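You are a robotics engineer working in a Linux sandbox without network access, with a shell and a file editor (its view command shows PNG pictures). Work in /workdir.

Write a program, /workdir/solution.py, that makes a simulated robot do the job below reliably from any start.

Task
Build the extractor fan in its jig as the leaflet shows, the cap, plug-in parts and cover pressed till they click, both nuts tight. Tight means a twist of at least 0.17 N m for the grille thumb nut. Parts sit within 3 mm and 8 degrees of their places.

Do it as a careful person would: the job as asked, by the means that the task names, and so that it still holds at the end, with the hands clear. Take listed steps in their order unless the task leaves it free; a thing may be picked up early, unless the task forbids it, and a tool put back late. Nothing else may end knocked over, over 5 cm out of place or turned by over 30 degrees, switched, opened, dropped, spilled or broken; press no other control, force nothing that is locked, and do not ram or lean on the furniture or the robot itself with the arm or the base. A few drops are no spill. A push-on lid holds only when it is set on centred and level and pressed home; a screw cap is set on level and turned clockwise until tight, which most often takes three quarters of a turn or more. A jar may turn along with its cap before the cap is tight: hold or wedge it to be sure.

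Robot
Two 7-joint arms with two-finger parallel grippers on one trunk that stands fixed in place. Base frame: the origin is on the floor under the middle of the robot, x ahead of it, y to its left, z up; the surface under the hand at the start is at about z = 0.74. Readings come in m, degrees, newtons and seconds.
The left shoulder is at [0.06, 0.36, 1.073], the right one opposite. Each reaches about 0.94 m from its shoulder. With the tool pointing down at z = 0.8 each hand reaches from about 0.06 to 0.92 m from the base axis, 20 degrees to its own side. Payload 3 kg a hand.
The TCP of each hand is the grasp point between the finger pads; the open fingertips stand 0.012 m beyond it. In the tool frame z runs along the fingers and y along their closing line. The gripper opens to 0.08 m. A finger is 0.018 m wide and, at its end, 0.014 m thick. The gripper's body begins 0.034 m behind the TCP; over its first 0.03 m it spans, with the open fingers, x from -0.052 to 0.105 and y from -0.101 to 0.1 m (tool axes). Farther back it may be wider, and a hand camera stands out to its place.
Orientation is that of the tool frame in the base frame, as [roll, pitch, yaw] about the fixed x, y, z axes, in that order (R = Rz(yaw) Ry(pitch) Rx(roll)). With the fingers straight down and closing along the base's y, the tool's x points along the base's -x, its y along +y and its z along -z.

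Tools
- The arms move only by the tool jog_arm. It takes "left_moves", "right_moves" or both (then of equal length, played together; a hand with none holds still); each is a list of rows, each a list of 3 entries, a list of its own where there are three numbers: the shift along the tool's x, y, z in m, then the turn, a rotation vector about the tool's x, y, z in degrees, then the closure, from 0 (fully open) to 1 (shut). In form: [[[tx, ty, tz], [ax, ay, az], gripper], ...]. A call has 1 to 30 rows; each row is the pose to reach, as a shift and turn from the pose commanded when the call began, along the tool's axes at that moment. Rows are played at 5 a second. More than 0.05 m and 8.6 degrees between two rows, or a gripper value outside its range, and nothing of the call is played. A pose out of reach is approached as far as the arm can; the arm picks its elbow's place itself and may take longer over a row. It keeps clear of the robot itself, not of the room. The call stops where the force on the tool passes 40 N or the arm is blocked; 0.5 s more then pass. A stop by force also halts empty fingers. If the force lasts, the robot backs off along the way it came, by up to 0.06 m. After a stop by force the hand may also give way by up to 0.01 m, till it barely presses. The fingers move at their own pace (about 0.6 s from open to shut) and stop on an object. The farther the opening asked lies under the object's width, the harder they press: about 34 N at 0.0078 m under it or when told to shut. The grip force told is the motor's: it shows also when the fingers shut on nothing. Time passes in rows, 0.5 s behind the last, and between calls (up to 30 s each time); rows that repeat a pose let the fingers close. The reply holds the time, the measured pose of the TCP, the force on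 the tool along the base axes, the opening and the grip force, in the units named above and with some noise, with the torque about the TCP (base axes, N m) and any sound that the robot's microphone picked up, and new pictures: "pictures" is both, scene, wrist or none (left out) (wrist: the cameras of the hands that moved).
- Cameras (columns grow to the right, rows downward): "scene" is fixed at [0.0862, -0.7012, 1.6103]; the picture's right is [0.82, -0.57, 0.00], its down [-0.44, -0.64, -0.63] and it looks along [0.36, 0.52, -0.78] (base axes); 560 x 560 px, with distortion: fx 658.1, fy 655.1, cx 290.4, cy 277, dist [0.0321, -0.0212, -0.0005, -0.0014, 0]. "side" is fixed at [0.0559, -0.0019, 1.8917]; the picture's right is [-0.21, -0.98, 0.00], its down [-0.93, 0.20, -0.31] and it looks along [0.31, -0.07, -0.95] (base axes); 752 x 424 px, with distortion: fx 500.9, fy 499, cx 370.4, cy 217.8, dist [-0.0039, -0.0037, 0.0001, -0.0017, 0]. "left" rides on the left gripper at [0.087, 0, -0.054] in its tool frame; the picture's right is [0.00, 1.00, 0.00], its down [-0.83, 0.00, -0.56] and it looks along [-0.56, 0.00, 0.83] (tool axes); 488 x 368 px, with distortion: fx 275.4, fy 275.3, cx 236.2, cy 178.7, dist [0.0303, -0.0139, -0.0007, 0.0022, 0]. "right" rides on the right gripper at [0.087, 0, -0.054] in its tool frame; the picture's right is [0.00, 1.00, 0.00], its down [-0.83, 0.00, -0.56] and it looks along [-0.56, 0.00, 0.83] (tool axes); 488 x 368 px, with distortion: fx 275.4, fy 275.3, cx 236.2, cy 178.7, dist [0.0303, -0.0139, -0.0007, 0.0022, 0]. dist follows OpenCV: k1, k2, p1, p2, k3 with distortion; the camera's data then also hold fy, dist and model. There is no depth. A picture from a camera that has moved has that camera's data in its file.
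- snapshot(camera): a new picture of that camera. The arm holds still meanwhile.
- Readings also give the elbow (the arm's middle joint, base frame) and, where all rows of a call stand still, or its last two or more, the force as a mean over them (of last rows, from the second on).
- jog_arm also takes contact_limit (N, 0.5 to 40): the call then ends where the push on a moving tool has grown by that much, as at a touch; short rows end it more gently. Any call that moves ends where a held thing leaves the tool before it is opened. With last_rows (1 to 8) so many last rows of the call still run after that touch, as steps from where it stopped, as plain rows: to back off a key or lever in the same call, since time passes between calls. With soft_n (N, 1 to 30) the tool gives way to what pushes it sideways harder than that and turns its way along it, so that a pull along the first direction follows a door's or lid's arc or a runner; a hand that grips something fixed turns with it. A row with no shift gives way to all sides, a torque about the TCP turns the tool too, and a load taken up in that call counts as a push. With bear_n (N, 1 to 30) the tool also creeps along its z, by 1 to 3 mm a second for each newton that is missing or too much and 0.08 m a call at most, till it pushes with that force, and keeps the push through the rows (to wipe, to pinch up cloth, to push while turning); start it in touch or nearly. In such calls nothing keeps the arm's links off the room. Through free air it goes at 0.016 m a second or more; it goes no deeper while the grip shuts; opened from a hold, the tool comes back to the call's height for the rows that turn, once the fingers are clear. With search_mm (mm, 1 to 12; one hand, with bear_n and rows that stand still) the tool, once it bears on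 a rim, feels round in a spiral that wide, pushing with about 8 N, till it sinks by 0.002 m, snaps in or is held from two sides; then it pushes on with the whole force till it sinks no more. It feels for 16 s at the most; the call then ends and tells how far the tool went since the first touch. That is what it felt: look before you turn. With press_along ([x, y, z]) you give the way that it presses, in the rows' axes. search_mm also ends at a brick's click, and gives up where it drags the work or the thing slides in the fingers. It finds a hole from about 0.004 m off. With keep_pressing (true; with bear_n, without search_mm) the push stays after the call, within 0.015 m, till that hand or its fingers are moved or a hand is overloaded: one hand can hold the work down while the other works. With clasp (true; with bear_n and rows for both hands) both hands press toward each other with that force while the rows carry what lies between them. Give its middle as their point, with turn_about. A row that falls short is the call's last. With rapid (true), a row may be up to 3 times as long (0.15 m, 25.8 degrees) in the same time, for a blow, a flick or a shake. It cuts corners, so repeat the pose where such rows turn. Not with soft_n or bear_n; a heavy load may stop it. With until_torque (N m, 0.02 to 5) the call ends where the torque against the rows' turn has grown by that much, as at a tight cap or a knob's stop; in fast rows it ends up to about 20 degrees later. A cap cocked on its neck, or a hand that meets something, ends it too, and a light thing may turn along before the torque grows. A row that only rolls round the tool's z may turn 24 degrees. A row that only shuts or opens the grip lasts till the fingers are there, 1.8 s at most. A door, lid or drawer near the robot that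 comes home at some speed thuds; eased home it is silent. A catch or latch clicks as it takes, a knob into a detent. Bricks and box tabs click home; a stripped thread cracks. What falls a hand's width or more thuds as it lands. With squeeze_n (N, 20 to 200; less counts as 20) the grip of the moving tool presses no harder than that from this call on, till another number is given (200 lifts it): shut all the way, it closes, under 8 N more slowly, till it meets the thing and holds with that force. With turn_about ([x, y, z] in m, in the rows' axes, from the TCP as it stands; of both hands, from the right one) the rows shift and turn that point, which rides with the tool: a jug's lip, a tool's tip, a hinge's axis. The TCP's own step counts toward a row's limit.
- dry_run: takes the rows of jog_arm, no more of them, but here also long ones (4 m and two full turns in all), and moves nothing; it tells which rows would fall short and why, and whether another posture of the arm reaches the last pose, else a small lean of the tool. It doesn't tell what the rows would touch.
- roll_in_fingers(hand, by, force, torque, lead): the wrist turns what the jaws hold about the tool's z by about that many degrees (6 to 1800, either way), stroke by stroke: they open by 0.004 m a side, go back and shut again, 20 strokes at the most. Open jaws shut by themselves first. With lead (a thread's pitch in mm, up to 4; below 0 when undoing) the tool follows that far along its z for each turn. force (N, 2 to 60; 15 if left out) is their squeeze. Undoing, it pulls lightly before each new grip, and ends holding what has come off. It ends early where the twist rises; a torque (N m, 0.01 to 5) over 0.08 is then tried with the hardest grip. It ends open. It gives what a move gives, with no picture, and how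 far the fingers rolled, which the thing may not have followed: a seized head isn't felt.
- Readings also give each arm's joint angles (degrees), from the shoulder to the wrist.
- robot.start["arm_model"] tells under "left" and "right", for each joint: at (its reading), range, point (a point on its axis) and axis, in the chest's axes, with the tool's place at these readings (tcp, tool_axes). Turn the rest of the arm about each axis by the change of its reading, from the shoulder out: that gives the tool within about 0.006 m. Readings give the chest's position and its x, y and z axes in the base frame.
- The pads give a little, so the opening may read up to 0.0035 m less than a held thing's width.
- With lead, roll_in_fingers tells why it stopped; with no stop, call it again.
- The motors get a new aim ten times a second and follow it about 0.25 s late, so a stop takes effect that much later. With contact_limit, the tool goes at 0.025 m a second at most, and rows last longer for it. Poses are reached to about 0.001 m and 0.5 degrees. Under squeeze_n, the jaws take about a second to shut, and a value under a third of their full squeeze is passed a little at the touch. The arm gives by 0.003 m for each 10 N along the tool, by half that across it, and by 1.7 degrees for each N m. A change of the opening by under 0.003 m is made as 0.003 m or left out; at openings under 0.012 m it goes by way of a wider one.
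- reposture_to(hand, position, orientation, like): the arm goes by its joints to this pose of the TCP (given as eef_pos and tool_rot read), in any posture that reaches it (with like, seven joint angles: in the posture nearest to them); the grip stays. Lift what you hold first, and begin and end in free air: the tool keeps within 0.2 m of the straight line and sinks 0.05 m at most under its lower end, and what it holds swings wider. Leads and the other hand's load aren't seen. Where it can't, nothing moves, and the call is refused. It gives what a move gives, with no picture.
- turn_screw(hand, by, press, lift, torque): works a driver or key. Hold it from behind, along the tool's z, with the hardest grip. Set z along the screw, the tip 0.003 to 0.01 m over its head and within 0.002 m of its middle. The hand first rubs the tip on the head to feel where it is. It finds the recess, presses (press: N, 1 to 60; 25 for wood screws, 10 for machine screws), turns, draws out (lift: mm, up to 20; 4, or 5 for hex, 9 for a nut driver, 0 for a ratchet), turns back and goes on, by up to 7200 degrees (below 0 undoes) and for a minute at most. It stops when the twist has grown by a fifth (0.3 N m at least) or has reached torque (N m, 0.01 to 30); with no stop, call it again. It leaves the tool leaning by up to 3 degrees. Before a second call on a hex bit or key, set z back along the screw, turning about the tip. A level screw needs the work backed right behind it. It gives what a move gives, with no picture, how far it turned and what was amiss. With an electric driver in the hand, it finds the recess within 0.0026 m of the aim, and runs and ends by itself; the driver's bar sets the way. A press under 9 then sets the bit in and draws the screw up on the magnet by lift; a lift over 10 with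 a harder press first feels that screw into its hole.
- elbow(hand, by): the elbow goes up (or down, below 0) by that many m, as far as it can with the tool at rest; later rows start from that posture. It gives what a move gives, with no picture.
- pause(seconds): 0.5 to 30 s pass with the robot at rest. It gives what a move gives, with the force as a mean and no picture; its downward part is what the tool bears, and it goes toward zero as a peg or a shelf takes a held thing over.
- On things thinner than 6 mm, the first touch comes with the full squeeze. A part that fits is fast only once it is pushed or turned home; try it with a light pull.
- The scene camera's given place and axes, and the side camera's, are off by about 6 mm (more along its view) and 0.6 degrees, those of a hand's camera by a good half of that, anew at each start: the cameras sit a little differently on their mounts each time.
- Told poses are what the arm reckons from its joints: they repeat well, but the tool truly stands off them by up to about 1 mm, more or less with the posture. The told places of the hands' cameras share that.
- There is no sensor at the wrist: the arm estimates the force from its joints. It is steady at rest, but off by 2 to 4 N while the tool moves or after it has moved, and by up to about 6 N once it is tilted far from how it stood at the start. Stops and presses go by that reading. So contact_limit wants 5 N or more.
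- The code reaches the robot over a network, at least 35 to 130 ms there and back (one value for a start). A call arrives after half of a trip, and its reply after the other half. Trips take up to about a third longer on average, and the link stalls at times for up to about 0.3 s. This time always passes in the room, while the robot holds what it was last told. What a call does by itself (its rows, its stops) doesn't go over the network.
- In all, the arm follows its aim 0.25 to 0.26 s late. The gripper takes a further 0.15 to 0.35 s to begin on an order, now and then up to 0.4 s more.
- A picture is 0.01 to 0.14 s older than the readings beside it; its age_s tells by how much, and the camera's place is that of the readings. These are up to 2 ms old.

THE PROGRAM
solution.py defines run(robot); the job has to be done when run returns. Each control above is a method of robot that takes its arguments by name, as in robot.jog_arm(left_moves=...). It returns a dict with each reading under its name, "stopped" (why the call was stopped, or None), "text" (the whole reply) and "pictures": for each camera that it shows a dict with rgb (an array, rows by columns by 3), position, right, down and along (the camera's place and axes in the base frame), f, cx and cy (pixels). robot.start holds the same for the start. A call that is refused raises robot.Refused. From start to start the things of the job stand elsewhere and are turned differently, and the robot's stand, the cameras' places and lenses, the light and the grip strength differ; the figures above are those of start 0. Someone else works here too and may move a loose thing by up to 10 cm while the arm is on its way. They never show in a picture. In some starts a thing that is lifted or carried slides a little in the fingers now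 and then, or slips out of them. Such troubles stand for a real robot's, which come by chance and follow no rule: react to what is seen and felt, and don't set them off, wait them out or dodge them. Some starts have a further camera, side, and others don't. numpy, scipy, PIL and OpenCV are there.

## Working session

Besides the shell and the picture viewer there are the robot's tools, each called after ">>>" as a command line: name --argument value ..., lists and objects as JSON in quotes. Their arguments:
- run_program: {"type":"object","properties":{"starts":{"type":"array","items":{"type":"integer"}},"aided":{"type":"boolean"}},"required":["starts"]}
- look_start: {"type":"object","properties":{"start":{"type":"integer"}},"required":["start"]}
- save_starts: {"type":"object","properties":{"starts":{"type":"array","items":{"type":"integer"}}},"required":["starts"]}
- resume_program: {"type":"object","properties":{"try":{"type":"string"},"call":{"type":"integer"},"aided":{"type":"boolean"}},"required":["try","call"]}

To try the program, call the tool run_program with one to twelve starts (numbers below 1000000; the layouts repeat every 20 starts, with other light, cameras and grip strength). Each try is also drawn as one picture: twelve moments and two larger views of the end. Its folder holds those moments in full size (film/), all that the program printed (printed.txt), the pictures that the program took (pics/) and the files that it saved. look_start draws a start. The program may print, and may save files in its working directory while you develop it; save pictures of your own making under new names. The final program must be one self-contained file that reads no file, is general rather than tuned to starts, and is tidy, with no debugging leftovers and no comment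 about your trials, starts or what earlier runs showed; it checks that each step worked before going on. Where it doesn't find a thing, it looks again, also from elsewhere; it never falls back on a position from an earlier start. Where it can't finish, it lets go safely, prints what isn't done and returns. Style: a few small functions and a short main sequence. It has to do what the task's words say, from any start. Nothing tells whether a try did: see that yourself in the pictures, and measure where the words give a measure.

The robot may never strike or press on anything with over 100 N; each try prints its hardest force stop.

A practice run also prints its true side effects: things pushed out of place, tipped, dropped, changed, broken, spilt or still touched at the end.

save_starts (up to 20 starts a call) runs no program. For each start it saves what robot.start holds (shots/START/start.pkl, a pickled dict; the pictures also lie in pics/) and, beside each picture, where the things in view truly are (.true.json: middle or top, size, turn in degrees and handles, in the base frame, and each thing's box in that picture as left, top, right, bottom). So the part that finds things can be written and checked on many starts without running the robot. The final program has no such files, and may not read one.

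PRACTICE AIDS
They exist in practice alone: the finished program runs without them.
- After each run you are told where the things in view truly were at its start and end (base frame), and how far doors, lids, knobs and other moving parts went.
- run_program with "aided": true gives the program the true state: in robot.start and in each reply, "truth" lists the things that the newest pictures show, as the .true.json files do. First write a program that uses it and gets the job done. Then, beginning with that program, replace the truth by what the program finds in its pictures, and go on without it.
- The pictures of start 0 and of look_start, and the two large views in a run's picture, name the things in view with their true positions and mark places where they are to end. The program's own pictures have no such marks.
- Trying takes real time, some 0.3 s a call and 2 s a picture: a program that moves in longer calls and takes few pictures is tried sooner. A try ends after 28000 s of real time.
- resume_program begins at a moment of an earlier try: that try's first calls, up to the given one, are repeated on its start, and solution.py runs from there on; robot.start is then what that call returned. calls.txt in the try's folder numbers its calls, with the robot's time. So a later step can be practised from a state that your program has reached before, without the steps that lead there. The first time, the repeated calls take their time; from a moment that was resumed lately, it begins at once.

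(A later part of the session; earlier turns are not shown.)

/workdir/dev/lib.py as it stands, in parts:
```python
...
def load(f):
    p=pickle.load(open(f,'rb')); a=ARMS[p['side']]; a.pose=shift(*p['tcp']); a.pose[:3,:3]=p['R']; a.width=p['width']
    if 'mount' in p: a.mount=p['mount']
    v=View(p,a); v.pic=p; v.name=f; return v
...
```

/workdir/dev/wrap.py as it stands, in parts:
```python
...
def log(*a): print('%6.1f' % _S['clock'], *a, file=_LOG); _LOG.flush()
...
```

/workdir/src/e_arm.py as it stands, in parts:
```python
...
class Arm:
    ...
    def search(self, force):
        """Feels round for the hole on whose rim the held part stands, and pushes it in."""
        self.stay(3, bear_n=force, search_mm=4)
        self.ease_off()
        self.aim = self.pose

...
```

>>> run_program --starts '[128,129,130,131,132,133,134,135]' --aided true

```text
start 128: the program ran to its end; ended at 458 s after 265 calls; force stops 0; side effects: none; picture: runs/028_start128/film.png
truly, at the start (base frame, m): fan motor middle [0.545, 0.227, 0.775], turned 18.0 degrees; fan impeller middle [0.325, 0.222, 0.753], turned 45.0 degrees; capacitor middle [0.511, -0.156, 0.753], turned -58.0 degrees; grille spacer middle [0.36, -0.332, 0.755], turned 58.0 degrees; grille spacer middle [0.329, 0.015, 0.755], turned 17.0 degrees; fan grille middle [0.412, 0.409, 0.749], turned -2.0 degrees; shaft cap middle [0.456, 0.22, 0.747], turned -117.0 degrees; timer module middle [0.509, -0.344, 0.748], turned -157.0 degrees; damp sensor middle [0.304, -0.261, 0.748], turned -169.0 degrees; terminal block middle [0.339, 0.104, 0.747], turned 137.0 degrees; wiring cover middle [0.63, -0.031, 0.756], turned 11.0 degrees; grille thumb nut middle [0.299, -0.023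, 0.747], turned 173.0 degrees; grille thumb nut middle [0.326, -0.082, 0.747], turned 164.0 degrees; fan housing middle [0.495, 0.05, 0.807], turned -90.0 degrees; extractor fan leaflet middle [0.811, 0.079, 0.873], turned -82.0 degrees
truly, at the end (base frame, m): fan motor middle [0.545, 0.227, 0.775], turned 18.0 degrees; fan impeller middle [0.325, 0.222, 0.753], turned 45.0 degrees; capacitor middle [0.508, -0.019, 0.826], turned -120.0 degrees; grille spacer middle [0.36, -0.332, 0.755], turned 58.0 degrees; grille spacer middle [0.329, 0.015, 0.755], turned 17.0 degrees; fan grille middle [0.412, 0.409, 0.749], turned -2.0 degrees; shaft cap middle [0.456, 0.22, 0.747], turned -117.0 degrees; timer module middle [0.45, -0.019, 0.825], turned -91.0 degrees; damp sensor middle [0.479, -0.019, 0.825], turned -180.0 degrees; terminal block middle [0.54, -0.019, 0.825], turned -90.0 degrees; wiring cover middle [0.63, -0.031, 0.756], turned 11.0 degrees; grille thumb nut middle [0.299, -0.023, 0.747], turned 173.0 degrees; grille thumb nut middle [0.326, -0.082, 0.747], turned 164.0 degrees

start 129: the program ran to its end; ended at 809 s after 461 calls; force stops 0; side effects: none; picture: runs/028_start129/film.png
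truly, at the start (base frame, m): fan motor middle [0.397, 0.22, 0.775], turned 67.0 degrees; fan impeller middle [0.452, 0.118, 0.753], turned 171.0 degrees; capacitor middle [0.569, -0.192, 0.753], turned 17.0 degrees; grille spacer middle [0.569, -0.283, 0.755], turned 48.0 degrees; grille spacer middle [0.507, -0.382, 0.755], turned -70.0 degrees; fan grille middle [0.524, 0.314, 0.749], turned -48.0 degrees; shaft cap middle [0.726, -0.096, 0.747], turned 61.0 degrees; timer module middle [0.786, -0.413, 0.748], turned -169.0 degrees; damp sensor middle [0.711, -0.317, 0.748], turned -140.0 degrees; terminal block middle [0.42, 0.004, 0.747], turned -25.0 degrees; wiring cover middle [0.517, -0.267, 0.756], turned -4.0 degrees; grille thumb nut middle [0.463, -0.166, 0.747], turned 121.0 degrees; grille thumb nut middle [0.429, -0.351, 0.747], turned -158.0 degrees; fan housing middle [0.595, -0.05, 0.807], turned -90.0 degrees
truly, at the end (base frame, m): fan motor middle [0.397, 0.22, 0.775], turned 67.0 degrees; fan impeller middle [0.452, 0.118, 0.753], turned 171.0 degrees; capacitor middle [0.609, -0.119, 0.826], turned 5.0 degrees; grille spacer middle [0.569, -0.283, 0.755], turned 48.0 degrees; grille spacer middle [0.507, -0.382, 0.755], turned -70.0 degrees; fan grille middle [0.524, 0.314, 0.749], turned -48.0 degrees; shaft cap middle [0.726, -0.096, 0.747], turned 61.0 degrees; timer module middle [0.55, -0.119, 0.825], turned -90.0 degrees; damp sensor middle [0.579, -0.119, 0.825], turned 90.0 degrees; terminal block middle [0.64, -0.119, 0.825], turned 90.0 degrees; wiring cover middle [0.517, -0.267, 0.756], turned -4.0 degrees; grille thumb nut middle [0.463, -0.166, 0.747], turned 121.0 degrees; grille thumb nut middle [0.429, -0.351, 0.747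], turned -158.0 degrees
Trying again: the damp sensor is not where it was.
Trying again: the terminal block slipped out of the fingers.
Trying again: the terminal block slipped out of the fingers.

start 130: the program ran to its end; ended at 443 s after 269 calls; force stops 0; side effects: none; picture: runs/028_start130/film.png
truly, at the start (base frame, m): fan motor middle [0.519, 0.265, 0.775], turned -55.0 degrees; fan impeller middle [0.408, 0.189, 0.753], turned 135.0 degrees; capacitor middle [0.392, 0.048, 0.753], turned -86.0 degrees; grille spacer middle [0.726, -0.358, 0.755], turned 109.0 degrees; grille spacer middle [0.419, -0.346, 0.755], turned 43.0 degrees; fan grille middle [0.703, 0.303, 0.749], turned 46.0 degrees; shaft cap middle [0.354, 0.069, 0.747], turned 73.0 degrees; timer module middle [0.48, -0.182, 0.748], turned 38.0 degrees; damp sensor middle [0.355, -0.231, 0.748], turned 26.0 degrees; terminal block middle [0.482, -0.374, 0.747], turned 9.0 degrees; wiring cover middle [0.564, -0.239, 0.756], turned 176.0 degrees; grille thumb nut middle [0.396, -0.275, 0.747], turned 30.0 degrees; grille thumb nut middle [0.665, -0.096, 0.747], turned 10.0 degrees; fan housing middle [0.545, 0.0, 0.807], turned -90.0 degrees; extractor fan leaflet middle [0.84, -0.054, 0.873], turned -81.0 degrees
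truly, at the end (base frame, m): fan motor middle [0.519, 0.265, 0.775], turned -55.0 degrees; fan impeller middle [0.408, 0.189, 0.753], turned 135.0 degrees; capacitor middle [0.559, -0.068, 0.826], turned -85.0 degrees; grille spacer middle [0.726, -0.358, 0.755], turned 109.0 degrees; grille spacer middle [0.419, -0.346, 0.755], turned 43.0 degrees; fan grille middle [0.703, 0.303, 0.749], turned 46.0 degrees; shaft cap middle [0.354, 0.069, 0.747], turned 73.0 degrees; timer module middle [0.5, -0.068, 0.825], turned -90.0 degrees; damp sensor middle [0.529, -0.068, 0.825], turned 1.0 degrees; terminal block middle [0.59, -0.069, 0.825], turned -90.0 degrees; wiring cover middle [0.564, -0.239, 0.756], turned 176.0 degrees; grille thumb nut middle [0.396, -0.275, 0.747], turned 30.0 degrees; grille thumb nut middle [0.665, -0.096, 0.747], turned 10.0 degrees

start 131: the program ran to its end; ended at 493 s after 300 calls; force stops 0; side effects: none; picture: runs/028_start131/film.png
truly, at the start (base frame, m): fan motor middle [0.499, 0.196, 0.775], turned -89.0 degrees; fan impeller middle [0.32, -0.01, 0.753], turned -121.0 degrees; capacitor middle [0.4, -0.4, 0.753], turned 100.0 degrees; grille spacer middle [0.591, -0.239, 0.755], turned -58.0 degrees; grille spacer middle [0.362, -0.328, 0.755], turned 68.0 degrees; fan grille middle [0.357, 0.256, 0.749], turned -96.0 degrees; shaft cap middle [0.489, 0.336, 0.747], turned 68.0 degrees; timer module middle [0.427, -0.209, 0.748], turned 40.0 degrees; damp sensor middle [0.47, -0.138, 0.748], turned -20.0 degrees; terminal block middle [0.594, -0.149, 0.747], turned 73.0 degrees; wiring cover middle [0.613, -0.385, 0.756], turned -99.0 degrees; grille thumb nut middle [0.37, -0.136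, 0.747], turned 129.0 degrees; grille thumb nut middle [0.527, -0.19, 0.747], turned 59.0 degrees; extractor fan leaflet middle [0.787, -0.071, 0.873], turned -92.0 degrees; fan housing middle [0.495, 0.0, 0.807], turned -90.0 degrees
truly, at the end (base frame, m): fan motor middle [0.499, 0.196, 0.775], turned -89.0 degrees; fan impeller middle [0.32, -0.01, 0.753], turned -121.0 degrees; capacitor middle [0.509, -0.07, 0.826], turned -65.0 degrees; grille spacer middle [0.591, -0.239, 0.755], turned -58.0 degrees; grille spacer middle [0.362, -0.328, 0.755], turned 68.0 degrees; fan grille middle [0.357, 0.256, 0.749], turned -96.0 degrees; shaft cap middle [0.489, 0.336, 0.747], turned 68.0 degrees; timer module middle [0.45, -0.07, 0.825], turned -91.0 degrees; damp sensor middle [0.479, -0.07, 0.825], turned 90.0 degrees; terminal block middle [0.54, -0.07, 0.825], turned -91.0 degrees; wiring cover middle [0.613, -0.385, 0.756], turned -99.0 degrees; grille thumb nut middle [0.37, -0.136, 0.747], turned 129.0 degrees; grille thumb nut middle [0.527, -0.19, 0.747], turned 59.0 degrees

start 132: the program ran to its end; ended at 739 s after 406 calls; force stops 0; side effects: none; picture: runs/028_start132/film.png
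truly, at the start (base frame, m): fan motor middle [0.457, 0.115, 0.775], turned 130.0 degrees; fan impeller middle [0.454, 0.272, 0.753], turned -109.0 degrees; capacitor middle [0.357, -0.262, 0.753], turned -64.0 degrees; grille spacer middle [0.478, -0.303, 0.755], turned -93.0 degrees; grille spacer middle [0.633, -0.45, 0.755], turned 99.0 degrees; fan grille middle [0.619, 0.243, 0.749], turned 172.0 degrees; shaft cap middle [0.671, -0.018, 0.747], turned -52.0 degrees; timer module middle [0.397, -0.019, 0.748], turned 92.0 degrees; damp sensor middle [0.415, -0.234, 0.748], turned -139.0 degrees; terminal block middle [0.479, -0.239, 0.747], turned 53.0 degrees; wiring cover middle [0.724, -0.268, 0.756], turned -88.0 degrees; grille thumb nut middle [0.552, -0.218, 0.747], turned 116.0 degrees; grille thumb nut middle [0.436, -0.385, 0.747], turned 30.0 degrees; extractor fan leaflet middle [0.822, 0.045, 0.873], turned -91.0 degrees; fan housing middle [0.545, -0.05, 0.807], turned -90.0 degrees
truly, at the end (base frame, m): fan motor middle [0.457, 0.115, 0.775], turned 130.0 degrees; fan impeller middle [0.454, 0.272, 0.753], turned -109.0 degrees; capacitor middle [0.558, -0.119, 0.826], turned -62.0 degrees; grille spacer middle [0.478, -0.303, 0.755], turned -93.0 degrees; grille spacer middle [0.633, -0.45, 0.755], turned 99.0 degrees; fan grille middle [0.619, 0.243, 0.749], turned 172.0 degrees; shaft cap middle [0.671, -0.018, 0.747], turned -52.0 degrees; timer module middle [0.5, -0.119, 0.825], turned -92.0 degrees; damp sensor middle [0.529, -0.119, 0.825], turned 179.0 degrees; terminal block middle [0.59, -0.119, 0.825], turned -90.0 degrees; wiring cover middle [0.724, -0.268, 0.756], turned -88.0 degrees; grille thumb nut middle [0.552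, -0.218, 0.747], turned 116.0 degrees; grille thumb nut middle [0.436, -0.385, 0.747], turned 30.0 degrees
Trying again: the timer module slipped out of the fingers.
Trying again: the timer module is not where it was.

start 133: the program ran to its end; ended at 588 s after 369 calls; force stops 1, the hardest at 40 N; side effects: none; picture: runs/028_start133/film.png
truly, at the start (base frame, m): fan motor middle [0.548, 0.112, 0.775], turned 54.0 degrees; fan impeller middle [0.421, 0.385, 0.753], turned -145.0 degrees; capacitor middle [0.309, -0.387, 0.753], turned -130.0 degrees; grille spacer middle [0.403, -0.309, 0.755], turned -169.0 degrees; grille spacer middle [0.311, -0.073, 0.755], turned -144.0 degrees; fan grille middle [0.584, 0.301, 0.749], turned -161.0 degrees; shaft cap middle [0.516, 0.193, 0.747], turned -154.0 degrees; timer module middle [0.609, -0.299, 0.748], turned -5.0 degrees; damp sensor middle [0.602, -0.216, 0.748], turned 53.0 degrees; terminal block middle [0.424, -0.221, 0.747], turned -118.0 degrees; wiring cover middle [0.416, -0.39, 0.756], turned -63.0 degrees; grille thumb nut middle [0.557, -0.315, 0.747], turned -4.0 degrees; grille thumb nut middle [0.614, -0.153, 0.747], turned 76.0 degrees; fan housing middle [0.495, -0.05, 0.807], turned -90.0 degrees; extractor fan leaflet middle [0.768, -0.117, 0.873], turned -92.0 degrees
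truly, at the end (base frame, m): fan motor middle [0.548, 0.112, 0.775], turned 54.0 degrees; fan impeller middle [0.421, 0.385, 0.753], turned -145.0 degrees; capacitor middle [0.51, -0.12, 0.826], turned 19.0 degrees; grille spacer middle [0.403, -0.309, 0.755], turned -169.0 degrees; grille spacer middle [0.311, -0.073, 0.755], turned -144.0 degrees; fan grille middle [0.584, 0.301, 0.749], turned -161.0 degrees; shaft cap middle [0.516, 0.193, 0.747], turned -154.0 degrees; timer module middle [0.451, -0.12, 0.825], turned -91.0 degrees; damp sensor middle [0.48, -0.12, 0.825], turned 179.0 degrees; terminal block middle [0.541, -0.12, 0.825], turned -89.0 degrees; wiring cover middle [0.416, -0.39, 0.756], turned -63.0 degrees; grille thumb nut middle [0.557, -0.315, 0.747], turned -4.0 degrees; grille thumb nut middle [0.614, -0.153, 0.747], turned 76.0 degrees

start 134: the program ran to its end; ended at 487 s after 279 calls; force stops 1, the hardest at 40 N; side effects: none; picture: runs/028_start134/film.png
truly, at the start (base frame, m): fan motor middle [0.372, 0.18, 0.775], turned 127.0 degrees; fan impeller middle [0.397, 0.35, 0.753], turned 102.0 degrees; capacitor middle [0.612, -0.147, 0.753], turned -6.0 degrees; grille spacer middle [0.75, -0.123, 0.755], turned -168.0 degrees; grille spacer middle [0.589, -0.256, 0.755], turned 162.0 degrees; fan grille middle [0.529, 0.279, 0.749], turned 2.0 degrees; shaft cap middle [0.4, 0.105, 0.747], turned 36.0 degrees; timer module middle [0.685, 0.015, 0.748], turned -67.0 degrees; damp sensor middle [0.743, 0.037, 0.748], turned -84.0 degrees; terminal block middle [0.537, -0.264, 0.747], turned -163.0 degrees; wiring cover middle [0.397, -0.316, 0.756], turned -36.0 degrees; grille thumb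 nut middle [0.53, -0.092, 0.747], turned 106.0 degrees; grille thumb nut middle [0.605, -0.104, 0.747], turned -120.0 degrees; fan housing middle [0.545, 0.05, 0.807], turned -90.0 degrees
truly, at the end (base frame, m): fan motor middle [0.372, 0.18, 0.775], turned 127.0 degrees; fan impeller middle [0.397, 0.35, 0.753], turned 102.0 degrees; capacitor middle [0.56, -0.019, 0.826], turned -77.0 degrees; grille spacer middle [0.75, -0.123, 0.755], turned -168.0 degrees; grille spacer middle [0.589, -0.256, 0.755], turned 162.0 degrees; fan grille middle [0.529, 0.279, 0.749], turned 2.0 degrees; shaft cap middle [0.4, 0.105, 0.747], turned 36.0 degrees; timer module middle [0.501, -0.019, 0.825], turned 91.0 degrees; damp sensor middle [0.53, -0.019, 0.825], turned 2.0 degrees; terminal block middle [0.591, -0.018, 0.825], turned -90.0 degrees; wiring cover middle [0.397, -0.316, 0.756], turned -36.0 degrees; grille thumb nut middle [0.53, -0.092, 0.747], turned 106.0 degrees; grille thumb nut middle [0.605, -0.104, 0.747], turned -120.0 degrees

start 135: the program ran to its end; ended at 519 s after 309 calls; force stops 0; side effects: none; picture: runs/028_start135/film.png
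truly, at the start (base frame, m): fan motor middle [0.396, -0.104, 0.775], turned 33.0 degrees; fan impeller middle [0.441, 0.283, 0.753], turned -157.0 degrees; capacitor middle [0.407, -0.018, 0.753], turned 22.0 degrees; grille spacer middle [0.365, -0.248, 0.755], turned 8.0 degrees; grille spacer middle [0.411, -0.314, 0.755], turned 23.0 degrees; fan grille middle [0.647, 0.199, 0.749], turned 175.0 degrees; shaft cap middle [0.365, 0.147, 0.747], turned -138.0 degrees; timer module middle [0.626, -0.444, 0.748], turned -175.0 degrees; damp sensor middle [0.673, -0.317, 0.748], turned -133.0 degrees; terminal block middle [0.501, -0.231, 0.747], turned -149.0 degrees; wiring cover middle [0.589, -0.269, 0.756], turned 19.0 degrees; grille thumb nut middle [0.683, -0.185, 0.747], turned 148.0 degrees; grille thumb nut middle [0.434, -0.264, 0.747], turned -152.0 degrees; fan housing middle [0.545, -0.05, 0.807], turned -90.0 degrees
truly, at the end (base frame, m): fan motor middle [0.396, -0.104, 0.775], turned 33.0 degrees; fan impeller middle [0.441, 0.283, 0.753], turned -157.0 degrees; capacitor middle [0.56, -0.12, 0.826], turned -53.0 degrees; grille spacer middle [0.365, -0.248, 0.755], turned 8.0 degrees; grille spacer middle [0.411, -0.314, 0.755], turned 23.0 degrees; fan grille middle [0.647, 0.199, 0.749], turned 175.0 degrees; shaft cap middle [0.365, 0.147, 0.747], turned -138.0 degrees; timer module middle [0.501, -0.119, 0.825], turned 90.0 degrees; damp sensor middle [0.53, -0.119, 0.825], turned 1.0 degrees; terminal block middle [0.591, -0.119, 0.825], turned 91.0 degrees; wiring cover middle [0.589, -0.269, 0.756], turned 19.0 degrees; grille thumb nut middle [0.683, -0.185, 0.747], turned 148.0 degrees; grille thumb nut middle [0.434, -0.264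, 0.747], turned -152.0 degrees
```

```bash
cd /workdir && cat > dev/d31.py <<'EOF'
import sys,glob,re
for a in sys.argv[1:]:
  for f in sorted(glob.glob('runs/%s*/log.txt'%a)):
    cur=None
    for l in open(f):
        m=re.search(r'HAND (v\d+) (.*) housing \[(.*?)\] held \[(.*?)\] hits (\S+) (\S+) ?(err \[(.*?)\] yaw (\S+) tilt (\S+))?',l)
        if m:
            if cur: print(cur)
            cur='%s %s %-7s e[%s] t%s:'%(f[14:-8],m.group(1),m.group(2)[:7],' '.join((m.group(8) or '').split()),m.group(10)); x0=None
        elif cur and 'INJECT' in l: cur+=' inj'+''.join(l.split('INJECT')[1].strip())
        elif cur and re.search(r'set_in',l):
            w=l.split()[3].split('<'); p=[float(v) for v in re.search(r'\[(.*?)\]',l).group(1).split()]
            if w[0] in('go','follow') and x0 is None: x0=p; t0=float(l.split()[0])
            elif x0 and 'ease_off' not in w:
                cur+=' %s(%.1f,%.1f,%.1f)%s'%({'stay':w[1][:4]}.get(w[0],w[0][:4]),p[0]-x0[0],p[1]-x0[1],p[2]-x0[2]+11.5,'*'*('snap' in l))
                if w[1]=='search': cur+='%.0fs '%(float(l.split()[0])-t0)+l.split(']')[-1].strip()[:0]
        elif cur and ('HOME' in l or 'SETBACK' in l): print(cur); cur=None
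EOF
python dev/d31.py 028 | cut -c1-200; grep -h "stay<search" runs/028_start13[34]/log.txt | sed 's/.*q \[[^]]*\]//' | cut -c1-230
```

```text
128 v029 damp se e[-0.9 -0.7 0.6] t0: inj[-0.07 -0.41] feel(0.3,-0.3,5.0) sear(-0.9,-0.7,0.0)*9s  bear(-0.5,-0.8,-0.4)
128 v034 timer m e[1. -0.1 0.7] t0: inj[-2.02  0.86] feel(-1.4,-0.5,6.0) sear(-1.4,-0.7,0.7)*10s  bear(-1.3,-0.6,0.6)
128 v043 termina e[1.1 -0.1 0.5] t0: inj[-0.59 -0.59] feel(-0.2,-0.3,5.6) sear(-1.7,-1.6,2.1)*8s  bear(-0.1,-0.5,0.0) bear(0.0,-0.4,-0.1)
128 v046 capacit e[1. 0.1 -0.2] t0: inj[0.43 1.19] feel(0.3,0.6,5.8) sear(0.0,-1.8,-3.4)9s  bear(1.8,-1.1,-3.7)
129 v047 damp se e[1.1 -1.2 -0.6] t0: inj[-1.04 -1.34] feel(-0.6,1.5,4.2) sear(-1.2,2.5,-0.6)*10s  bear(0.0,2.7,-1.2) bear(0.0,2.7,-1.3)
129 v056 timer m e[-0.8 -1. 0.6] t0: inj[-0.65  0.34] feel(-0.8,-0.2,8.5) sear(-1.6,-0.3,0.2)*6s  bear(-1.3,-0.2,-0.2)
129 v097 termina e[0. -1.4 -0.1] t0: inj[ 0.66 -0.11] feel(0.2,0.7,5.5) sear(1.5,1.9,-0.3)*9s  bear(2.5,1.9,-1.8) bear(2.5,1.9,-1.8)
129 v102 capacit e[0.6 -1.1 -0.2] t0: inj[ 1.11 -1.44] feel(0.2,0.9,-2.7) sear(1.6,2.8,-2.8)10s  bear(3.1,2.7,-7.3) bear(3.1,2.7,-7.3)
130 v029 damp se e[1.1 0.4 -0.2] t0: inj[-1.09  0.69] feel(0.1,0.0,5.8) sear(0.2,0.3,-0.2)*6s  bear(0.5,0.0,-0.5)
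130 v038 timer m e[0.2 0.3 0.1] t0: inj[-1.43  1.46] feel(-1.1,-0.1,5.6) sear(-2.4,-1.4,0.1)*8s  bear(-1.3,-0.3,-0.4) bear(-1.3,-0.2,-0.4)
130 v044 termina e[0.2 0.3 0.6] t0: inj[ 1.75 -0.15] feel(0.9,0.0,6.1) sear(1.9,1.3,0.2)*10s  bear(2.5,1.3,0.0)
130 v047 capacit e[0.2 0.3 -0.2] t0: inj[ 2.45 -0.03] feel(0.3,0.2,6.4) sear(2.0,-0.3,-4.1)6s  bear(3.1,0.2,-4.5) bear(3.1,0.2,-4.5)
131 v031 damp se e[-1.2 -0.9 0.3] t0: inj[2.44 0.29] feel(0.2,0.0,7.3) sear(1.7,-0.1,-1.0)*5s  bear(2.7,0.0,-1.3)
131 v036 timer m e[-1.3 -0.1 -0.9] t0: inj[-1.21  1.39] feel(-0.5,-0.9,5.6) sear(-0.4,-2.0,-1.2)*12s  bear(-0.3,-2.0,-1.3)
131 v048 termina e[-0.7 -0.5 -0.5] t0: inj[-1.74  0.73] feel(-0.9,-0.5,6.1) sear(-2.2,0.1,-1.3)*8s  bear(-0.9,0.3,-1.5)
131 v051 capacit e[-0.4 -0.5 -1.5] t0: inj[-0.61 -0.57] feel(0.5,0.5,-3.8) sear(-0.1,-0.4,-4.1)8s  bear(1.3,0.4,-4.5)
132 v032 damp se e[0.7 -0.7 0.3] t0: inj[ 0.68 -0.83] feel(1.1,1.0,4.2) sear(1.3,1.9,-0.8)*9s  bear(1.6,2.2,-0.8)
132 v072 timer m e[-0.2 -0.8 0.5] t0: inj[-0.93  0.86] feel(-0.3,-0.3,7.8) sear(0.4,-2.3,0.3)*11s  bear(0.4,-1.9,0.1)
132 v082 termina e[0.7 -0.6 0.2] t0: inj[-0.96  0.91] feel(0.2,-0.2,4.4) sear(-0.2,0.6,-0.8)*8s  bear(0.3,-0.1,-1.1)
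132 v085 capacit e[0.6 -0.4 0.4] t0: inj[ 0.86 -1.11] feel(0.2,0.3,-3.0) sear(0.4,2.4,-2.9)9s  bear(1.8,0.5,-3.0)
133 v040 damp se e[-0.2 -0.3 -0.3] t0: inj[-0.95  0.36] feel(0.0,0.6,4.6) sear(-1.3,-0.4,0.3)*9s  bear(-0.2,0.2,-0.1)
133 v049 timer m e[1.4 -0.2 -1.1] t0: inj[-2.17  0.86] feel(0.1,-0.1,3.5) sear(-1.3,-0.9,-1.6)*8s  bear(-0.8,-0.7,-1.9)
133 v057 termina e[0.1 -0.5 0.7] t0: inj[-1.54 -0.34] feel(0.1,-0.2,8.8) sear(-2.4,0.2,0.7)*6s  bear(-1.5,0.0,0.8)
133 v060 capacit e[-0.3 0.2 1.3] t0: inj[ 1.63 -1.4 ] feel(0.1,0.3,8.5) sear(0.4,2.2,-1.3)4s  bear(0.8,2.4,-2.2) bear(0.9,2.4,-2.2)
134 v031 damp se e[0.6 0.7 0.4] t1: inj[-2.63 -0.35] feel(0.2,-0.4,8.1) sear(-2.9,0.5,-0.3)*6s  bear(-2.4,0.0,-0.6)
134 v040 timer m e[2.2 0.2 -0.2] t0: inj[ 1.18 -0.92] feel(1.5,0.2,5.5) sear(2.7,1.2,1.3)*9s  bear(3.3,0.7,-0.4)
134 v045 termina e[-1.5 0.2 -0.3] t0: inj[-0.97  0.4 ] feel(-0.8,-0.1,8.8) sear(-2.7,-0.5,0.7)*10s  bear(-1.3,-1.2,0.1) bear(-1.2,-1.2,0.1)
134 v048 capacit e[0.1 -0.4 -0.] t0: inj[0.49 0.47] feel(0.3,0.1,-3.0) sear(1.4,0.7,-3.4)10s  bear(2.8,0.6,-7.6) bear(2.9,0.7,-7.7)
135 v031 damp se e[2.1 -0.1 -0.8] t0: inj[1.66 0.05] feel(0.5,0.4,7.2) sear(2.2,0.1,-1.0)*4s  bear(2.5,0.7,-1.0)
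135 v041 timer m e[1.3 -0.2 -0.] t0: inj[-1.25  1.28] feel(-0.5,-0.6,5.7) sear(-1.5,-2.2,0.3)*8s  bear(-0.6,-1.3,0.3)
135 v048 termina e[1.4 -0.2 -0.9] t0: inj[-0.04  0.97] feel(1.0,-1.3,4.5) sear(2.8,-1.2,-1.3)*11s  bear(3.0,-1.6,-1.4)
135 v053 capacit e[1.5 0.7 -0.4] t1: inj[ 2.51 -0.29] feel(0.1,0.4,6.2) sear(2.7,0.4,-3.7)6s  bear(2.9,0.6,-3.8) bear(2.9,0.7,-3.8)
 the right tool went since the first touch: [-0.0014, -0.0013, -0.0041] | heard: snap | stopped in row 3 (right hand): it sank and bears again, or is held from two sides; the commanded pose is now the measured one
 the right tool went since the first touch: [-0.0014, -0.0009, -0.0048] | heard: snap | stopped in row 3 (right hand): it sank and bears again, or is held from two sides; the commanded pose is now the measured one
 the left tool went since the first touch: [-0.0027, 0.0005, -0.008] | heard: snap | stopped in row 3 (left hand): it sank and bears again, or is held from two sides; the commanded pose is now the measured one
 the left tool went since the first touch: [0.0001, 0.0018, -0.01] | stopped in row 3 (left hand): it sank and bears again, or is held from two sides; the commanded pose is now the measured one
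 the left tool went since the first touch: [-0.003, 0.0009, -0.0082] | heard: snap | stopped in row 3 (left hand): it sank and bears again, or is held from two sides; the commanded pose is now the measured one
 the left tool went since the first touch: [0.0012, 0.001, -0.0039] | heard: snap | stopped in row 3 (left hand): it sank and bears again, or is held from two sides; the commanded pose is now the measured one
 the left tool went since the first touch: [-0.0019, -0.0003, -0.006] | heard: snap | stopped in row 3 (left hand): it sank and bears again, or is held from two sides; the commanded pose is now the measured one
 the right tool went since the first touch: [0.001, 0.0005, -0.0006] | stopped in row 3 (right hand): it sank and bears again, or is held from two sides; the commanded pose is now the measured one
```

```bash
cd /workdir && for s in 133 134; do grep -B4 -A3 "shove" runs/028_start$s/log.txt | grep -v ease_off | sed 's/q \[[^]]*\]//' | cut -c1-230; done; cat dev/gauge.py; cd dev; python gauge.py 028 | tail -20
```

```text
import sys,glob,re,collections
from lib import *
exp={k.name:(0.813+k.seats[0][2,3]+k.size[2]+.012)*1e3 for k in KINDS}
G=collections.defaultdict(list)
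for a in sys.argv[1:]:
  for f in sorted(glob.glob('../runs/%s*/log.txt'%a)):
    z=None; h=813
    for l in open(f):
        if ' CAL ' in l: h=float(l.replace("]"," ").split()[-1])
        if re.search(r'(bear|shove)<press_home',l) and 'ease_off' not in l: z=float(re.search(r'\[(.*?)\]',l).group(1).split()[2])
        m=re.search(r'HOME (.*) clicked (\w+)',l)
        if m and z: G[m.group(1)].append('%.1f%s'%(z-exp[m.group(1)]-(h-813),'' if m.group(2)=='True' or not [k for k in KINDS if k.name==m.group(1)][0].clicks else '!'))
for k,v in G.items(): print(k,' '.join(v))
damp sensor -0.1 -1.2 0.1 -0.4 -0.4 -0.5 -0.8 0.0
timer module -0.1 -0.6 -0.5 -0.3 -0.3 -0.1 -0.2 -0.3
terminal block 0.1 -0.9 0.2 -0.2 -0.5 -0.5 -0.7 0.2
capacitor -0.3 -1.2 -0.4 -1.0 -0.6 -0.8 -0.8 -0.2
```

```bash
cd /workdir && for s in 133 134; do grep -E "force.*(passed|over|40)|stop.*force" runs/028_start$s/log.txt | sed 's/q \[[^]]*\]//' | cut -c1-330; grep -n -i "force" runs/028_start$s/calls.txt | head -3 | cut -c1-300; done;  grep -h "stopped" runs/028_start13[34]/log.txt | sed 's/.*q \[[^]]*\]//; s/[0-9.]\+/N/g' | cut -c1-150 | sort | uniq -c
```

```text
 156.0    . r feel<set_down<move_aside     [ 600.  -443.2  755.2] [-179.9, -9.9, -120.3] w26.6 F [-0.6, -1.0, 1.4] miss [-0.2  0.4  4.8]  stopped in row 10 (right hand): the force on the tool changed by as much as was asked; the commanded pose now lies on the row's line, as far along as the tool got
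 183.2    . r feel<set_down<move_aside     [ 599.6 -443.4  754.5] [-179.9, 0.0, 120.2] w15.4 F [-0.4, -0.5, 0.9] miss [-0.  -0.1  4.9]  stopped in row 10 (right hand): the force on the tool changed by as much as was asked; the commanded pose now lies on the row's line, as far along as the tool got
 199.4    . r feel<set_down<move_aside     [ 599.7 -443.5  754.3] [-180.0, 0.0, 120.2] w15.4 F [-0.1, 0.0, 0.4] miss [-0.1 -0.   4.9]  stopped in row 11 (right hand): the force on the tool changed by as much as was asked; the commanded pose now lies on the row's line, as far along as the tool got
 215.8    . r feel<set_down<move_aside     [ 600.3 -443.8  754.1] [179.9, 0.1, 120.2] w15.4 F [0.8, -1.2, 0.3] miss [0.4 0.1 4.9]  stopped in row 11 (right hand): the force on the tool changed by as much as was asked; the commanded pose now lies on the row's line, as far along as the tool got
 232.5    . r feel<set_down<move_aside     [ 599.9 -443.2  754.8] [179.9, 0.1, 119.8] w15.4 F [-0.1, -1.6, 1.5] miss [0.2 0.2 4.7]  stopped in row 10 (right hand): the force on the tool changed by as much as was asked; the commanded pose now lies on the row's line, as far along as the tool got
 258.0    . r feel<set_down<fetch          [ 596.8 -438.2  761.3] [-179.9, -52.0, -60.1] w15.4 F [3.1, 0.0, 0.6] miss [ 0.3 -0.3  3.1]  stopped in row 11 (right hand): the force on the tool changed by as much as was asked; the commanded pose now lies on the row's line, as far along as the tool got
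 283.2    . r feel<set_in                  [ 479.8 -118.9  841.2] [179.9, -0.2, 179.4] w15.0 F [0.5, -0.8, -1.0] miss [ 0.3 -0.2  8.2]  stopped in row 5 (right hand): the force on the tool changed by as much as was asked; the commanded pose now lies on the row's line, as far along as the tool got
 304.3    . r feel<press_home<press_home   [ 479.1 -119.6  848.8] [179.9, 0.1, 178.8] w0.0 F [-0.1, -0.5, 0.5] miss [ 0.5 -0.4  3.8]  stopped in row 5 (right hand): the force on the tool changed by as much as was asked; the commanded pose now lies on the row's line, as far along as the tool got
 331.0    . r feel<set_down<move_aside     [ 600.3 -419.3  754.4] [179.9, 0.0, -179.8] w23.4 F [-0.6, 0.0, -0.5] miss [0.5 0.7 4.9]  stopped in row 11 (right hand): the force on the tool changed by as much as was asked; the commanded pose now lies on the row's line, as far along as the tool got
 363.2    . r feel<set_down<fetch          [ 594.1 -417.1  764. ] [179.6, -51.9, -29.5] w23.1 F [2.8, 1.5, -2.4] miss [-0.  -0.4  5.5]  stopped in row 9 (right hand): the force on the tool passed its limit at 40 N (the readings are from after the stop); the commanded pose is now the measured one
 387.1    . r feel<set_in                  [ 451.2 -118.6  841.8] [-179.9, 0.3, 179.4] w23.1 F [-1.1, -1.1, 1.1] miss [ 0.7 -0.2  7.4]  stopped in row 5 (right hand): the force on the tool changed by as much as was asked; the commanded pose now lies on the row's line, as far along as the tool got
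 406.9    . r feel<press_home<press_home   [ 450.1 -119.4  849.1] [180.0, 0.1, 179.5] w0.0 F [0.2, -0.8, 1.9] miss [ 0.6 -0.2  4.1]  stopped in row 5 (right hand): the force on the tool changed by as much as was asked; the commanded pose now lies on the row's line, as far along as the tool got
 457.2    . l feel<set_down<move_aside     [696.2 443.4 756.1] [180.0, -19.9, -179.9] w23.1 F [-1.5, 2.3, -0.2] miss [-0.1 -0.6  4.8]  stopped in row 10 (left hand): the force on the tool changed by as much as was asked; the commanded pose now lies on the row's line, as far along as the tool got
 484.9    . l feel<set_down<fetch          [696.2 435.9 762. ] [179.9, -52.1, 89.9] w25.2 F [-0.8, 0.3, -0.5] miss [ 0.2 -0.6  3. ]  stopped in row 10 (left hand): the force on the tool changed by as much as was asked; the commanded pose now lies on the row's line, as far along as the tool got
 506.3    . l feel<set_in                  [ 542.8 -119.7  844.5] [-179.8, 0.1, -179.1] w25.2 F [-1.4, 1.5, 1.6] miss [ 0.4 -0.2 12.8]  stopped in row 4 (left hand): the force on the tool changed by as much as was asked; the commanded pose now lies on the row's line, as far along as the tool got
 524.3    . l feel<press_home<press_home   [ 540.6 -119.1  848.7] [-180.0, -0.3, -179.4] w0.0 F [-0.7, 2.3, 1.7] miss [0.2 0.  3.7]  stopped in row 5 (left hand): the force on the tool changed by as much as was asked; the commanded pose now lies on the row's line, as far along as the tool got
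 556.5    . l feel<set_in                  [ 508.  -122.1  849.3] [179.9, -0.1, 179.7] w16.4 F [-0.5, 1.9, -1.5] miss [ 0.  -0.7 14.6]  stopped in row 4 (left hand): the force on the tool changed by as much as was asked; the commanded pose now lies on the row's line, as far along as the tool got
 575.3    . l feel<press_home<press_home   [ 510.7 -120.2  851.8] [179.9, 0.3, 179.7] w0.0 F [0.4, 2.3, 0.1] miss [ 0.4 -0.6  3.4]  stopped in row 5 (left hand): the force on the tool changed by as much as was asked; the commanded pose now lies on the row's line, as far along as the tool got
 159.0    . l feel<set_down<move_aside     [696.5 323.4 756.8] [179.9, -20.0, 150.1] w23.4 F [-1.1, 0.4, 0.7] miss [-1.   0.3  5. ]  stopped in row 11 (left hand): the force on the tool changed by as much as was asked; the commanded pose now lies on the row's line, as far along as the tool got
 183.8    . l feel<set_down<fetch          [695.9 317.8 761.4] [-179.7, -52.1, 89.6] w15.4 F [-1.9, 1.3, 3.6] miss [-0.1  0.1  2.2]  stopped in row 10 (left hand): the force on the tool changed by as much as was asked; the commanded pose now lies on the row's line, as far along as the tool got
 203.1    . l feel<set_in                  [533.2 -19.4 845.2] [179.8, 0.1, -178.2] w15.2 F [0.0, -1.0, 0.7] miss [ 0.5 -0.6 12.6]  stopped in row 3 (left hand): the force on the tool changed by as much as was asked; the commanded pose now lies on the row's line, as far along as the tool got
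 220.5    . l feel<press_home<press_home   [529.7 -18.4 848.7] [179.9, -0.2, -178.2] w0.0 F [0.3, -0.9, 0.6] miss [ 0.2 -0.2  3.7]  stopped in row 5 (left hand): the force on the tool changed by as much as was asked; the commanded pose now lies on the row's line, as far along as the tool got
 250.2    . l feel<set_down<move_aside     [672.6 395.3 756.5] [-180.0, -19.9, 89.9] w23.4 F [0.1, -0.8, 0.5] miss [ 0.6 -0.1  4.5]  stopped in row 10 (left hand): the force on the tool changed by as much as was asked; the commanded pose now lies on the row's line, as far along as the tool got
 291.6    . l feel<set_down<fetch          [665.5 392.4 764.4] [179.8, -51.9, 30.1] w23.2 F [-1.4, -1.0, 1.5] miss [-0.4 -0.1  5.6]  stopped in row 11 (left hand): the force on the tool changed by as much as was asked; the commanded pose now lies on the row's line, as far along as the tool got
 318.2    . l feel<set_in                  [500.4 -19.  842.1] [-179.8, 0.1, -179.9] w23.2 F [1.1, 0.4, -0.3] miss [0.8 0.3 9.1]  stopped in row 5 (left hand): the force on the tool changed by as much as was asked; the commanded pose now lies on the row's line, as far along as the tool got
 338.8    . l feel<press_home<press_home   [501.1 -17.9 848.9] [179.9, -0.2, -179.5] w0.0 F [-0.2, -1.8, 0.5] miss [-0.1  0.4  3.9]  stopped in row 5 (left hand): the force on the tool changed by as much as was asked; the commanded pose now lies on the row's line, as far along as the tool got
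 367.4    . l feel<set_down<fetch          [ 404.7 -153.7  765.3] [-179.9, -52.0, -30.2] w25.2 F [0.0, -2.6, 0.2] miss [0.1 0.3 2. ]  stopped in row 11 (left hand): the force on the tool changed by as much as was asked; the commanded pose now lies on the row's line, as far along as the tool got
 393.1    . l feel<set_in                  [590.3 -18.5 844.7] [179.9, 0.0, 0.3] w25.2 F [-2.6, -1.1, -0.9] miss [-0.9 -0.2 11.9]  stopped in row 3 (left hand): the force on the tool changed by as much as was asked; the commanded pose now lies on the row's line, as far along as the tool got
 417.2    . l feel<press_home<press_home   [591.6 -17.4 849.1] [-179.9, 0.1, 0.0] w0.0 F [1.2, -1.0, -0.4] miss [0.6 0.5 4.1]  stopped in row 5 (left hand): the force on the tool changed by as much as was asked; the commanded pose now lies on the row's line, as far along as the tool got
 453.1    . r feel<set_in                  [558.  -19.1 839.7] [-179.8, 0.1, -179.7] w16.9 F [1.2, 1.2, 0.6] miss [0.6 0.2 3.8]  stopped in row 7 (right hand): the force on the tool changed by as much as was asked; the commanded pose now lies on the row's line, as far along as the tool got
 464.9    . r stay<bear<set_in             [560.5 -18.6 835.1] [-179.9, 0.3, -179.4] w17.0 F [0.9, 0.4, 0.2] miss [ 1.1  0.  -4.2]  stopped in row 6 (right hand): the force on the tool passed its limit at 40 N (the readings are from after the stop); the commanded pose is now the measured one
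 475.6    . r feel<press_home<press_home   [559.2 -19.6 851.9] [-179.9, 0.3, -179.5] w0.0 F [1.8, 2.9, -0.4] miss [0.6 0.1 3.5]  stopped in row 5 (right hand): the force on the tool changed by as much as was asked; the commanded pose now lies on the row's line, as far along as the tool got
     17  stopped in row N (left hand): the force on the tool changed by as much as was asked; the commanded pose now lies on the row's line, as far along as t
     13  stopped in row N (right hand): the force on the tool changed by as much as was asked; the commanded pose now lies on the row's line, as far along as 
      2  stopped in row N (right hand): the force on the tool passed its limit at N N (the readings are from after the stop); the commanded pose is now the me
      1  the left tool went since the first touch: [-N, -N, -N] | heard: snap | stopped in row N (left hand): it sank and bears again, or is held from two sid
      2  the left tool went since the first touch: [-N, N, -N] | heard: snap | stopped in row N (left hand): it sank and bears again, or is held from two side
      1  the left tool went since the first touch: [N, N, -N] | heard: snap | stopped in row N (left hand): it sank and bears again, or is held from two sides
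      1  the left tool went since the first touch: [N, N, -N] | stopped in row N (left hand): it sank and bears again, or is held from two sides; the commande
      2  the right tool went since the first touch: [-N, -N, -N] | heard: snap | stopped in row N (right hand): it sank and bears again, or is held from two s
      1  the right tool went since the first touch: [N, N, -N] | stopped in row N (right hand): it sank and bears again, or is held from two sides; the comman
```

```bash
cd /workdir && awk '$1>130 && $1<262' runs/028_start133/log.txt | grep -E "PLAN|SIGHT|LETTER|DRY|GRIP|STOCK" | cut -c1-200
```

```text
 134.9 DRY no left [ 601.86 -215.48  755.88] twist -127 pitch 10 ease 0.45 left hand would fall short: row 9, 10, 11, 12, 13 (row 9: joint 7 at its end (1 is at the shoulder); short by 0.022 m and 58.
 134.9 DRY no left [ 602.54 -216.01  754.5 ] twist -127 pitch -0 ease 0.00 left hand would fall short: row 9, 10, 11, 12, 13 (row 9: joint 7 at its end (1 is at the shoulder); short by 0.022 m and 58.
 134.9 PLAN way_aside 64 None None 
 134.9 PLAN way_aside 4480 right [ 603.38 -216.23  755.88] twist -74 pitch 10 ease 1.00 bonus -0.26 
 141.6 SIGHT v025 damp sensor like 0.96 n 1 hits [0.98 0.98] up 0 moved [-0.55 -0.32] err [-0.  -0.3  0. ] yaw 53.0 tilt 90
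 146.7 GRIP v026 damp sensor [-0.56  0.01 -0.41] hit 0.94 err [-0.3  0.3 -0.1] yaw 93.0 tilt 90
 146.7 PLAN set_down 633 right [ 600.23 -443.61  755.39] twist 24 pitch 10 ease 1.00 bonus 3.28 
 158.9 PLAN fetch 2 right [ 594.47 -436.32  756.5 ] twist -91 pitch -30 ease 1.00 bonus 0.00 
 168.3 SIGHT v027 damp sensor like 0.82 n 1 hits [1. 1.] up 0 moved [-0.44 -1.15] err [-0.7 -0.7  0. ] yaw 126.0 tilt 90
 168.3 LETTER v027 damp sensor up 0 0.287
 168.3 DRY no right [ 604.71 -451.96  756.5 ] twist 91 pitch -30 ease 1.00 right hand would fall short: row 6, 7, 8, 9 (row 6: joint 2, 7 at its end (1 is at the shoulder); short by 0.001 m and 66.0 d
 168.3 PLAN fetch 2 None None 
 168.3 DRY no right [ 599.34 -444.73  754.5 ] twist 90 pitch -0 ease 1.00 right hand would fall short: row 6, 7, 8, 9 (row 6: joint 2, 7 at its end (1 is at the shoulder); short by 0.001 m and 66.0 de
 168.3 PLAN way_aside 64 right [ 599.34 -444.73  754.5 ] twist -90 pitch -0 ease 1.00 bonus 0.00 
 172.0 SIGHT v028 damp sensor like 0.81 n 1 hits [0.97 0.97] up 0 moved [0.01 0.12] err [-0.6 -0.6  0. ] yaw 126.0 tilt 90
 177.1 GRIP v029 damp sensor [-0.42 -0.02 -0.25] hit 0.93 err [-0.2 -0.8 -0. ] yaw -37.0 tilt 90
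 177.1 PLAN set_down 632 right [ 599.62 -443.31  754.61] twist -96 pitch -0 ease 1.00 bonus 3.29 
 186.1 DRY no right [ 604.5  -451.87  756.5 ] twist 85 pitch -30 ease 1.00 right hand would fall short: row 6, 7, 8, 9 (row 6: joint 7 at its end (1 is at the shoulder); short by 0.002 m and 66.0 degr
 186.1 PLAN fetch 2 None None 
 186.1 DRY no right [ 599.97 -444.09  754.5 ] twist 84 pitch -0 ease 1.00 right hand would fall short: row 6, 7, 8, 9 (row 6: joint 2, 7 at its end (1 is at the shoulder); short by 0.002 m and 66.0 de
 186.1 PLAN way_aside 64 right [ 599.97 -444.09  754.5 ] twist -96 pitch -0 ease 1.00 bonus 0.00 
 188.3 SIGHT v030 damp sensor like 0.78 n 1 hits [0.97 0.84] up 0 moved [-0.3  -0.18] err [-0.3 -0.3  0. ] yaw 120.0 tilt 90
 193.4 GRIP v031 damp sensor [ 0.02 -0.08 -0.67] hit 0.92 err [-0.1 -0.1  0. ] yaw 11.0 tilt 90
 193.4 PLAN set_down 632 right [ 599.79 -443.49  754.4 ] twist -96 pitch -0 ease 1.00 bonus 3.29 
 202.3 DRY no right [ 604.54 -451.72  756.5 ] twist 86 pitch -30 ease 1.00 right hand would fall short: row 6, 7, 8, 9 (row 6: joint 7 at its end (1 is at the shoulder); short by 0.001 m and 65.0 degr
 202.3 PLAN fetch 2 None None 
 202.3 DRY no right [ 599.91 -444.    754.5 ] twist 85 pitch -0 ease 1.00 right hand would fall short: row 6, 7, 8, 9 (row 6: joint 7 at its end (1 is at the shoulder); short by 0.0 m and 66.0 degrees
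 202.3 PLAN way_aside 64 right [ 599.91 -444.    754.5 ] twist -95 pitch -0 ease 1.00 bonus 0.00 
 204.5 SIGHT v032 damp sensor like 0.78 n 1 hits [0.81 0.81] up 0 moved [-0.12 -0.3 ] err [-0.2 -0.3  0. ] yaw 120.0 tilt 90
 209.8 GRIP v033 damp sensor [-0.42  0.03  0.01] hit 0.92 err [ 0.5 -0.4  0. ] yaw 127.0 tilt 90
 209.8 PLAN set_down 632 right [ 599.93 -443.93  754.23] twist -96 pitch -0 ease 1.00 bonus 3.29 
 218.9 DRY no right [ 604.91 -451.65  756.5 ] twist 85 pitch -30 ease 1.00 right hand would fall short: row 6, 7, 8, 9 (row 6: joint 2, 7 at its end (1 is at the shoulder); short by 0.001 m and 66.0 d
 218.9 PLAN fetch 2 None None 
 218.9 DRY no right [ 600.39 -443.87  754.5 ] twist 84 pitch -0 ease 1.00 right hand would fall short: row 6, 7, 8, 9 (row 6: joint 2, 7 at its end (1 is at the shoulder); short by 0.002 m and 66.0 de
 218.9 PLAN way_aside 64 right [ 600.39 -443.87  754.5 ] twist -96 pitch -0 ease 1.00 bonus 0.00 
 221.1 SIGHT v034 damp sensor like 0.78 n 1 hits [0.89 0.95] up 0 moved [-0.62  0.22] err [-0.2 -0.7  0. ] yaw 120.0 tilt 90
 226.4 GRIP v035 damp sensor [-0.23 -0.01  0.34] hit 0.92 err [ 0.3 -0.6 -0. ] yaw 19.0 tilt 90
 226.4 PLAN set_down 632 right [ 599.65 -443.38  755.07] twist -96 pitch -0 ease 1.00 bonus 3.29 
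 235.6 PLAN fetch 2 right [ 604.7  -451.66  756.5 ] twist 84 pitch -30 ease 1.00 bonus 0.00 
 244.4 SIGHT v036 damp sensor like 0.86 n 1 hits [0.83 0.78] up 0 moved [-0.8   1.88] err [-0.5  1.   0. ] yaw 119.0 tilt 90
 244.4 LETTER v036 damp sensor up 0 2.861
 249.8 GRIP v037 damp sensor [-0.66  0.   -0.29] hit 1.0 err [-0.7  1.6  0.3] yaw 43.0 tilt 90
 249.8 PLAN set_down 513 right [ 596.5 -437.9  763.2] twist 83 pitch 52 ease 1.00 bonus 0.00 
 260.9 PLAN fetch 16 right [ 599.48 -442.9   764.  ] twist -96 pitch 0 ease 1.00 bonus -0.00 then ease 1.00 twist -75
```

```bash
cd /workdir && awk '$1>183 && $1<187 || $1>232 && $1<245' runs/028_start133/log.txt | cut -c1-330 | sed 's/F \[[^]]*\] miss \[[^]]*\]//'; grep -c "DRY no" runs/028*/log.txt runs/026*/log.txt | tr '\n' ' '; python - <<'EOF'
import pickle,glob
s=pickle.load(open(glob.glob('/workdir/shots/*/start.pkl')[0],'rb'))
for side in ('right',): print(s['arm_model'][side]['range'])
EOF
```

```text
 183.2    . r feel<set_down<move_aside     [ 599.6 -443.4  754.5] [-179.9, 0.0, 120.2] w15.4  q [  2  34  -9 125  14  22  42] stopped in row 10 (right hand): the force on the tool changed by as much as was asked; the commanded pose now lies on the row's line, as far along as the tool got
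 184.7    . r stay<set_fingers<let_go      [ 599.5 -443.3  754.5] [-179.9, -0.1, 120.2] w25.2  q [  2  34  -9 125  14  22  42] 
 186.1    . r follow<go<set_down           [ 599.3 -443.4  799.6] [-180.0, 0.0, 119.7] w25.2  q [  4  28 -11 127  12  26  43] 
 186.1 DRY no right [ 604.5  -451.87  756.5 ] twist 85 pitch -30 ease 1.00 right hand would fall short: row 6, 7, 8, 9 (row 6: joint 7 at its end (1 is at the shoulder); short by 0.002 m and 66.0 degrees; another posture of the arm reaches the last pose)
 186.1 PLAN fetch 2 None None 
 186.1 DRY no right [ 599.97 -444.09  754.5 ] twist 84 pitch -0 ease 1.00 right hand would fall short: row 6, 7, 8, 9 (row 6: joint 2, 7 at its end (1 is at the shoulder); short by 0.002 m and 66.0 degrees; another posture of the arm reaches the last pose)
 186.1 PLAN way_aside 64 right [ 599.97 -444.09  754.5 ] twist -96 pitch -0 ease 1.00 bonus 0.00 
 232.5    . r feel<set_down<move_aside     [ 599.9 -443.2  754.8] [179.9, 0.1, 119.8] w15.4  q [  2  34 -10 125  14  22  41] stopped in row 10 (right hand): the force on the tool changed by as much as was asked; the commanded pose now lies on the row's line, as far along as the tool got
 234.2    . r stay<set_fingers<let_go      [ 599.9 -443.1  754.8] [179.9, 0.1, 119.8] w25.2  q [  2  34 -10 125  14  22  41] 
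 235.6    . r follow<go<set_down           [ 599.4 -443.1  799.5] [179.9, 0.1, 119.8] w25.2  q [  4  28 -12 127  12  26  43] 
 235.6 PLAN fetch 2 right [ 604.7  -451.66  756.5 ] twist 84 pitch -30 ease 1.00 bonus 0.00 
 236.6    . r follow<go<route              [ 599.6 -443.   799.6] [179.9, 0.1, 119.8] w25.2  q [  4  28 -12 127  12  26  43] 
 241.3    . r follow<route<approach        [ 603.2 -450.3  801.1] [179.9, -0.1, -91.4] w25.2  q [-27  29  16 126 -17  28 -86] 
 243.6    . r follow<route<approach        [ 605.2 -451.1  802.4] [179.8, 30.0, -60.6] w25.2  q [ -48   42   35  109   -3   57 -134] 
 244.4    . r stay<view<sight              [ 605.  -451.3  802. ] [179.7, 30.0, -60.7] w25.2  q [ -48   42   35  109   -3   57 -134] 
 244.4 SIGHT v036 damp sensor like 0.86 n 1 hits [0.83 0.78] up 0 moved [-0.8   1.88] err [-0.5  1.   0. ] yaw 119.0 tilt 90
 244.4 LETTER v036 damp sensor up 0 2.861
runs/028_start128/log.txt:4 runs/028_start129/log.txt:3 runs/028_start130/log.txt:11 runs/028_start131/log.txt:6 runs/028_start132/log.txt:4 runs/028_start133/log.txt:16 runs/028_start134/log.txt:4 runs/028_start135/log.txt:2 runs/026_start110/log.txt:6 runs/026_start111/log.txt:30 runs/026_start112/log.txt:3 runs/026_start113/log.txt:4 runs/026_start114/log.txt:6 runs/026_start115/log.txt:4 runs/026_start116/log.txt:0 runs/026_start117/log.txt:13 runs/026_start118/log.txt:5 runs/026_start119/log.txt:1 [[-164.0, 164.0], [-99.0, 99.0], [-164.0, 164.0], [6.0, 174.0], [-164.0, 164.0], [-33.0, 179.0], [-209.0, 119.0]]
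```

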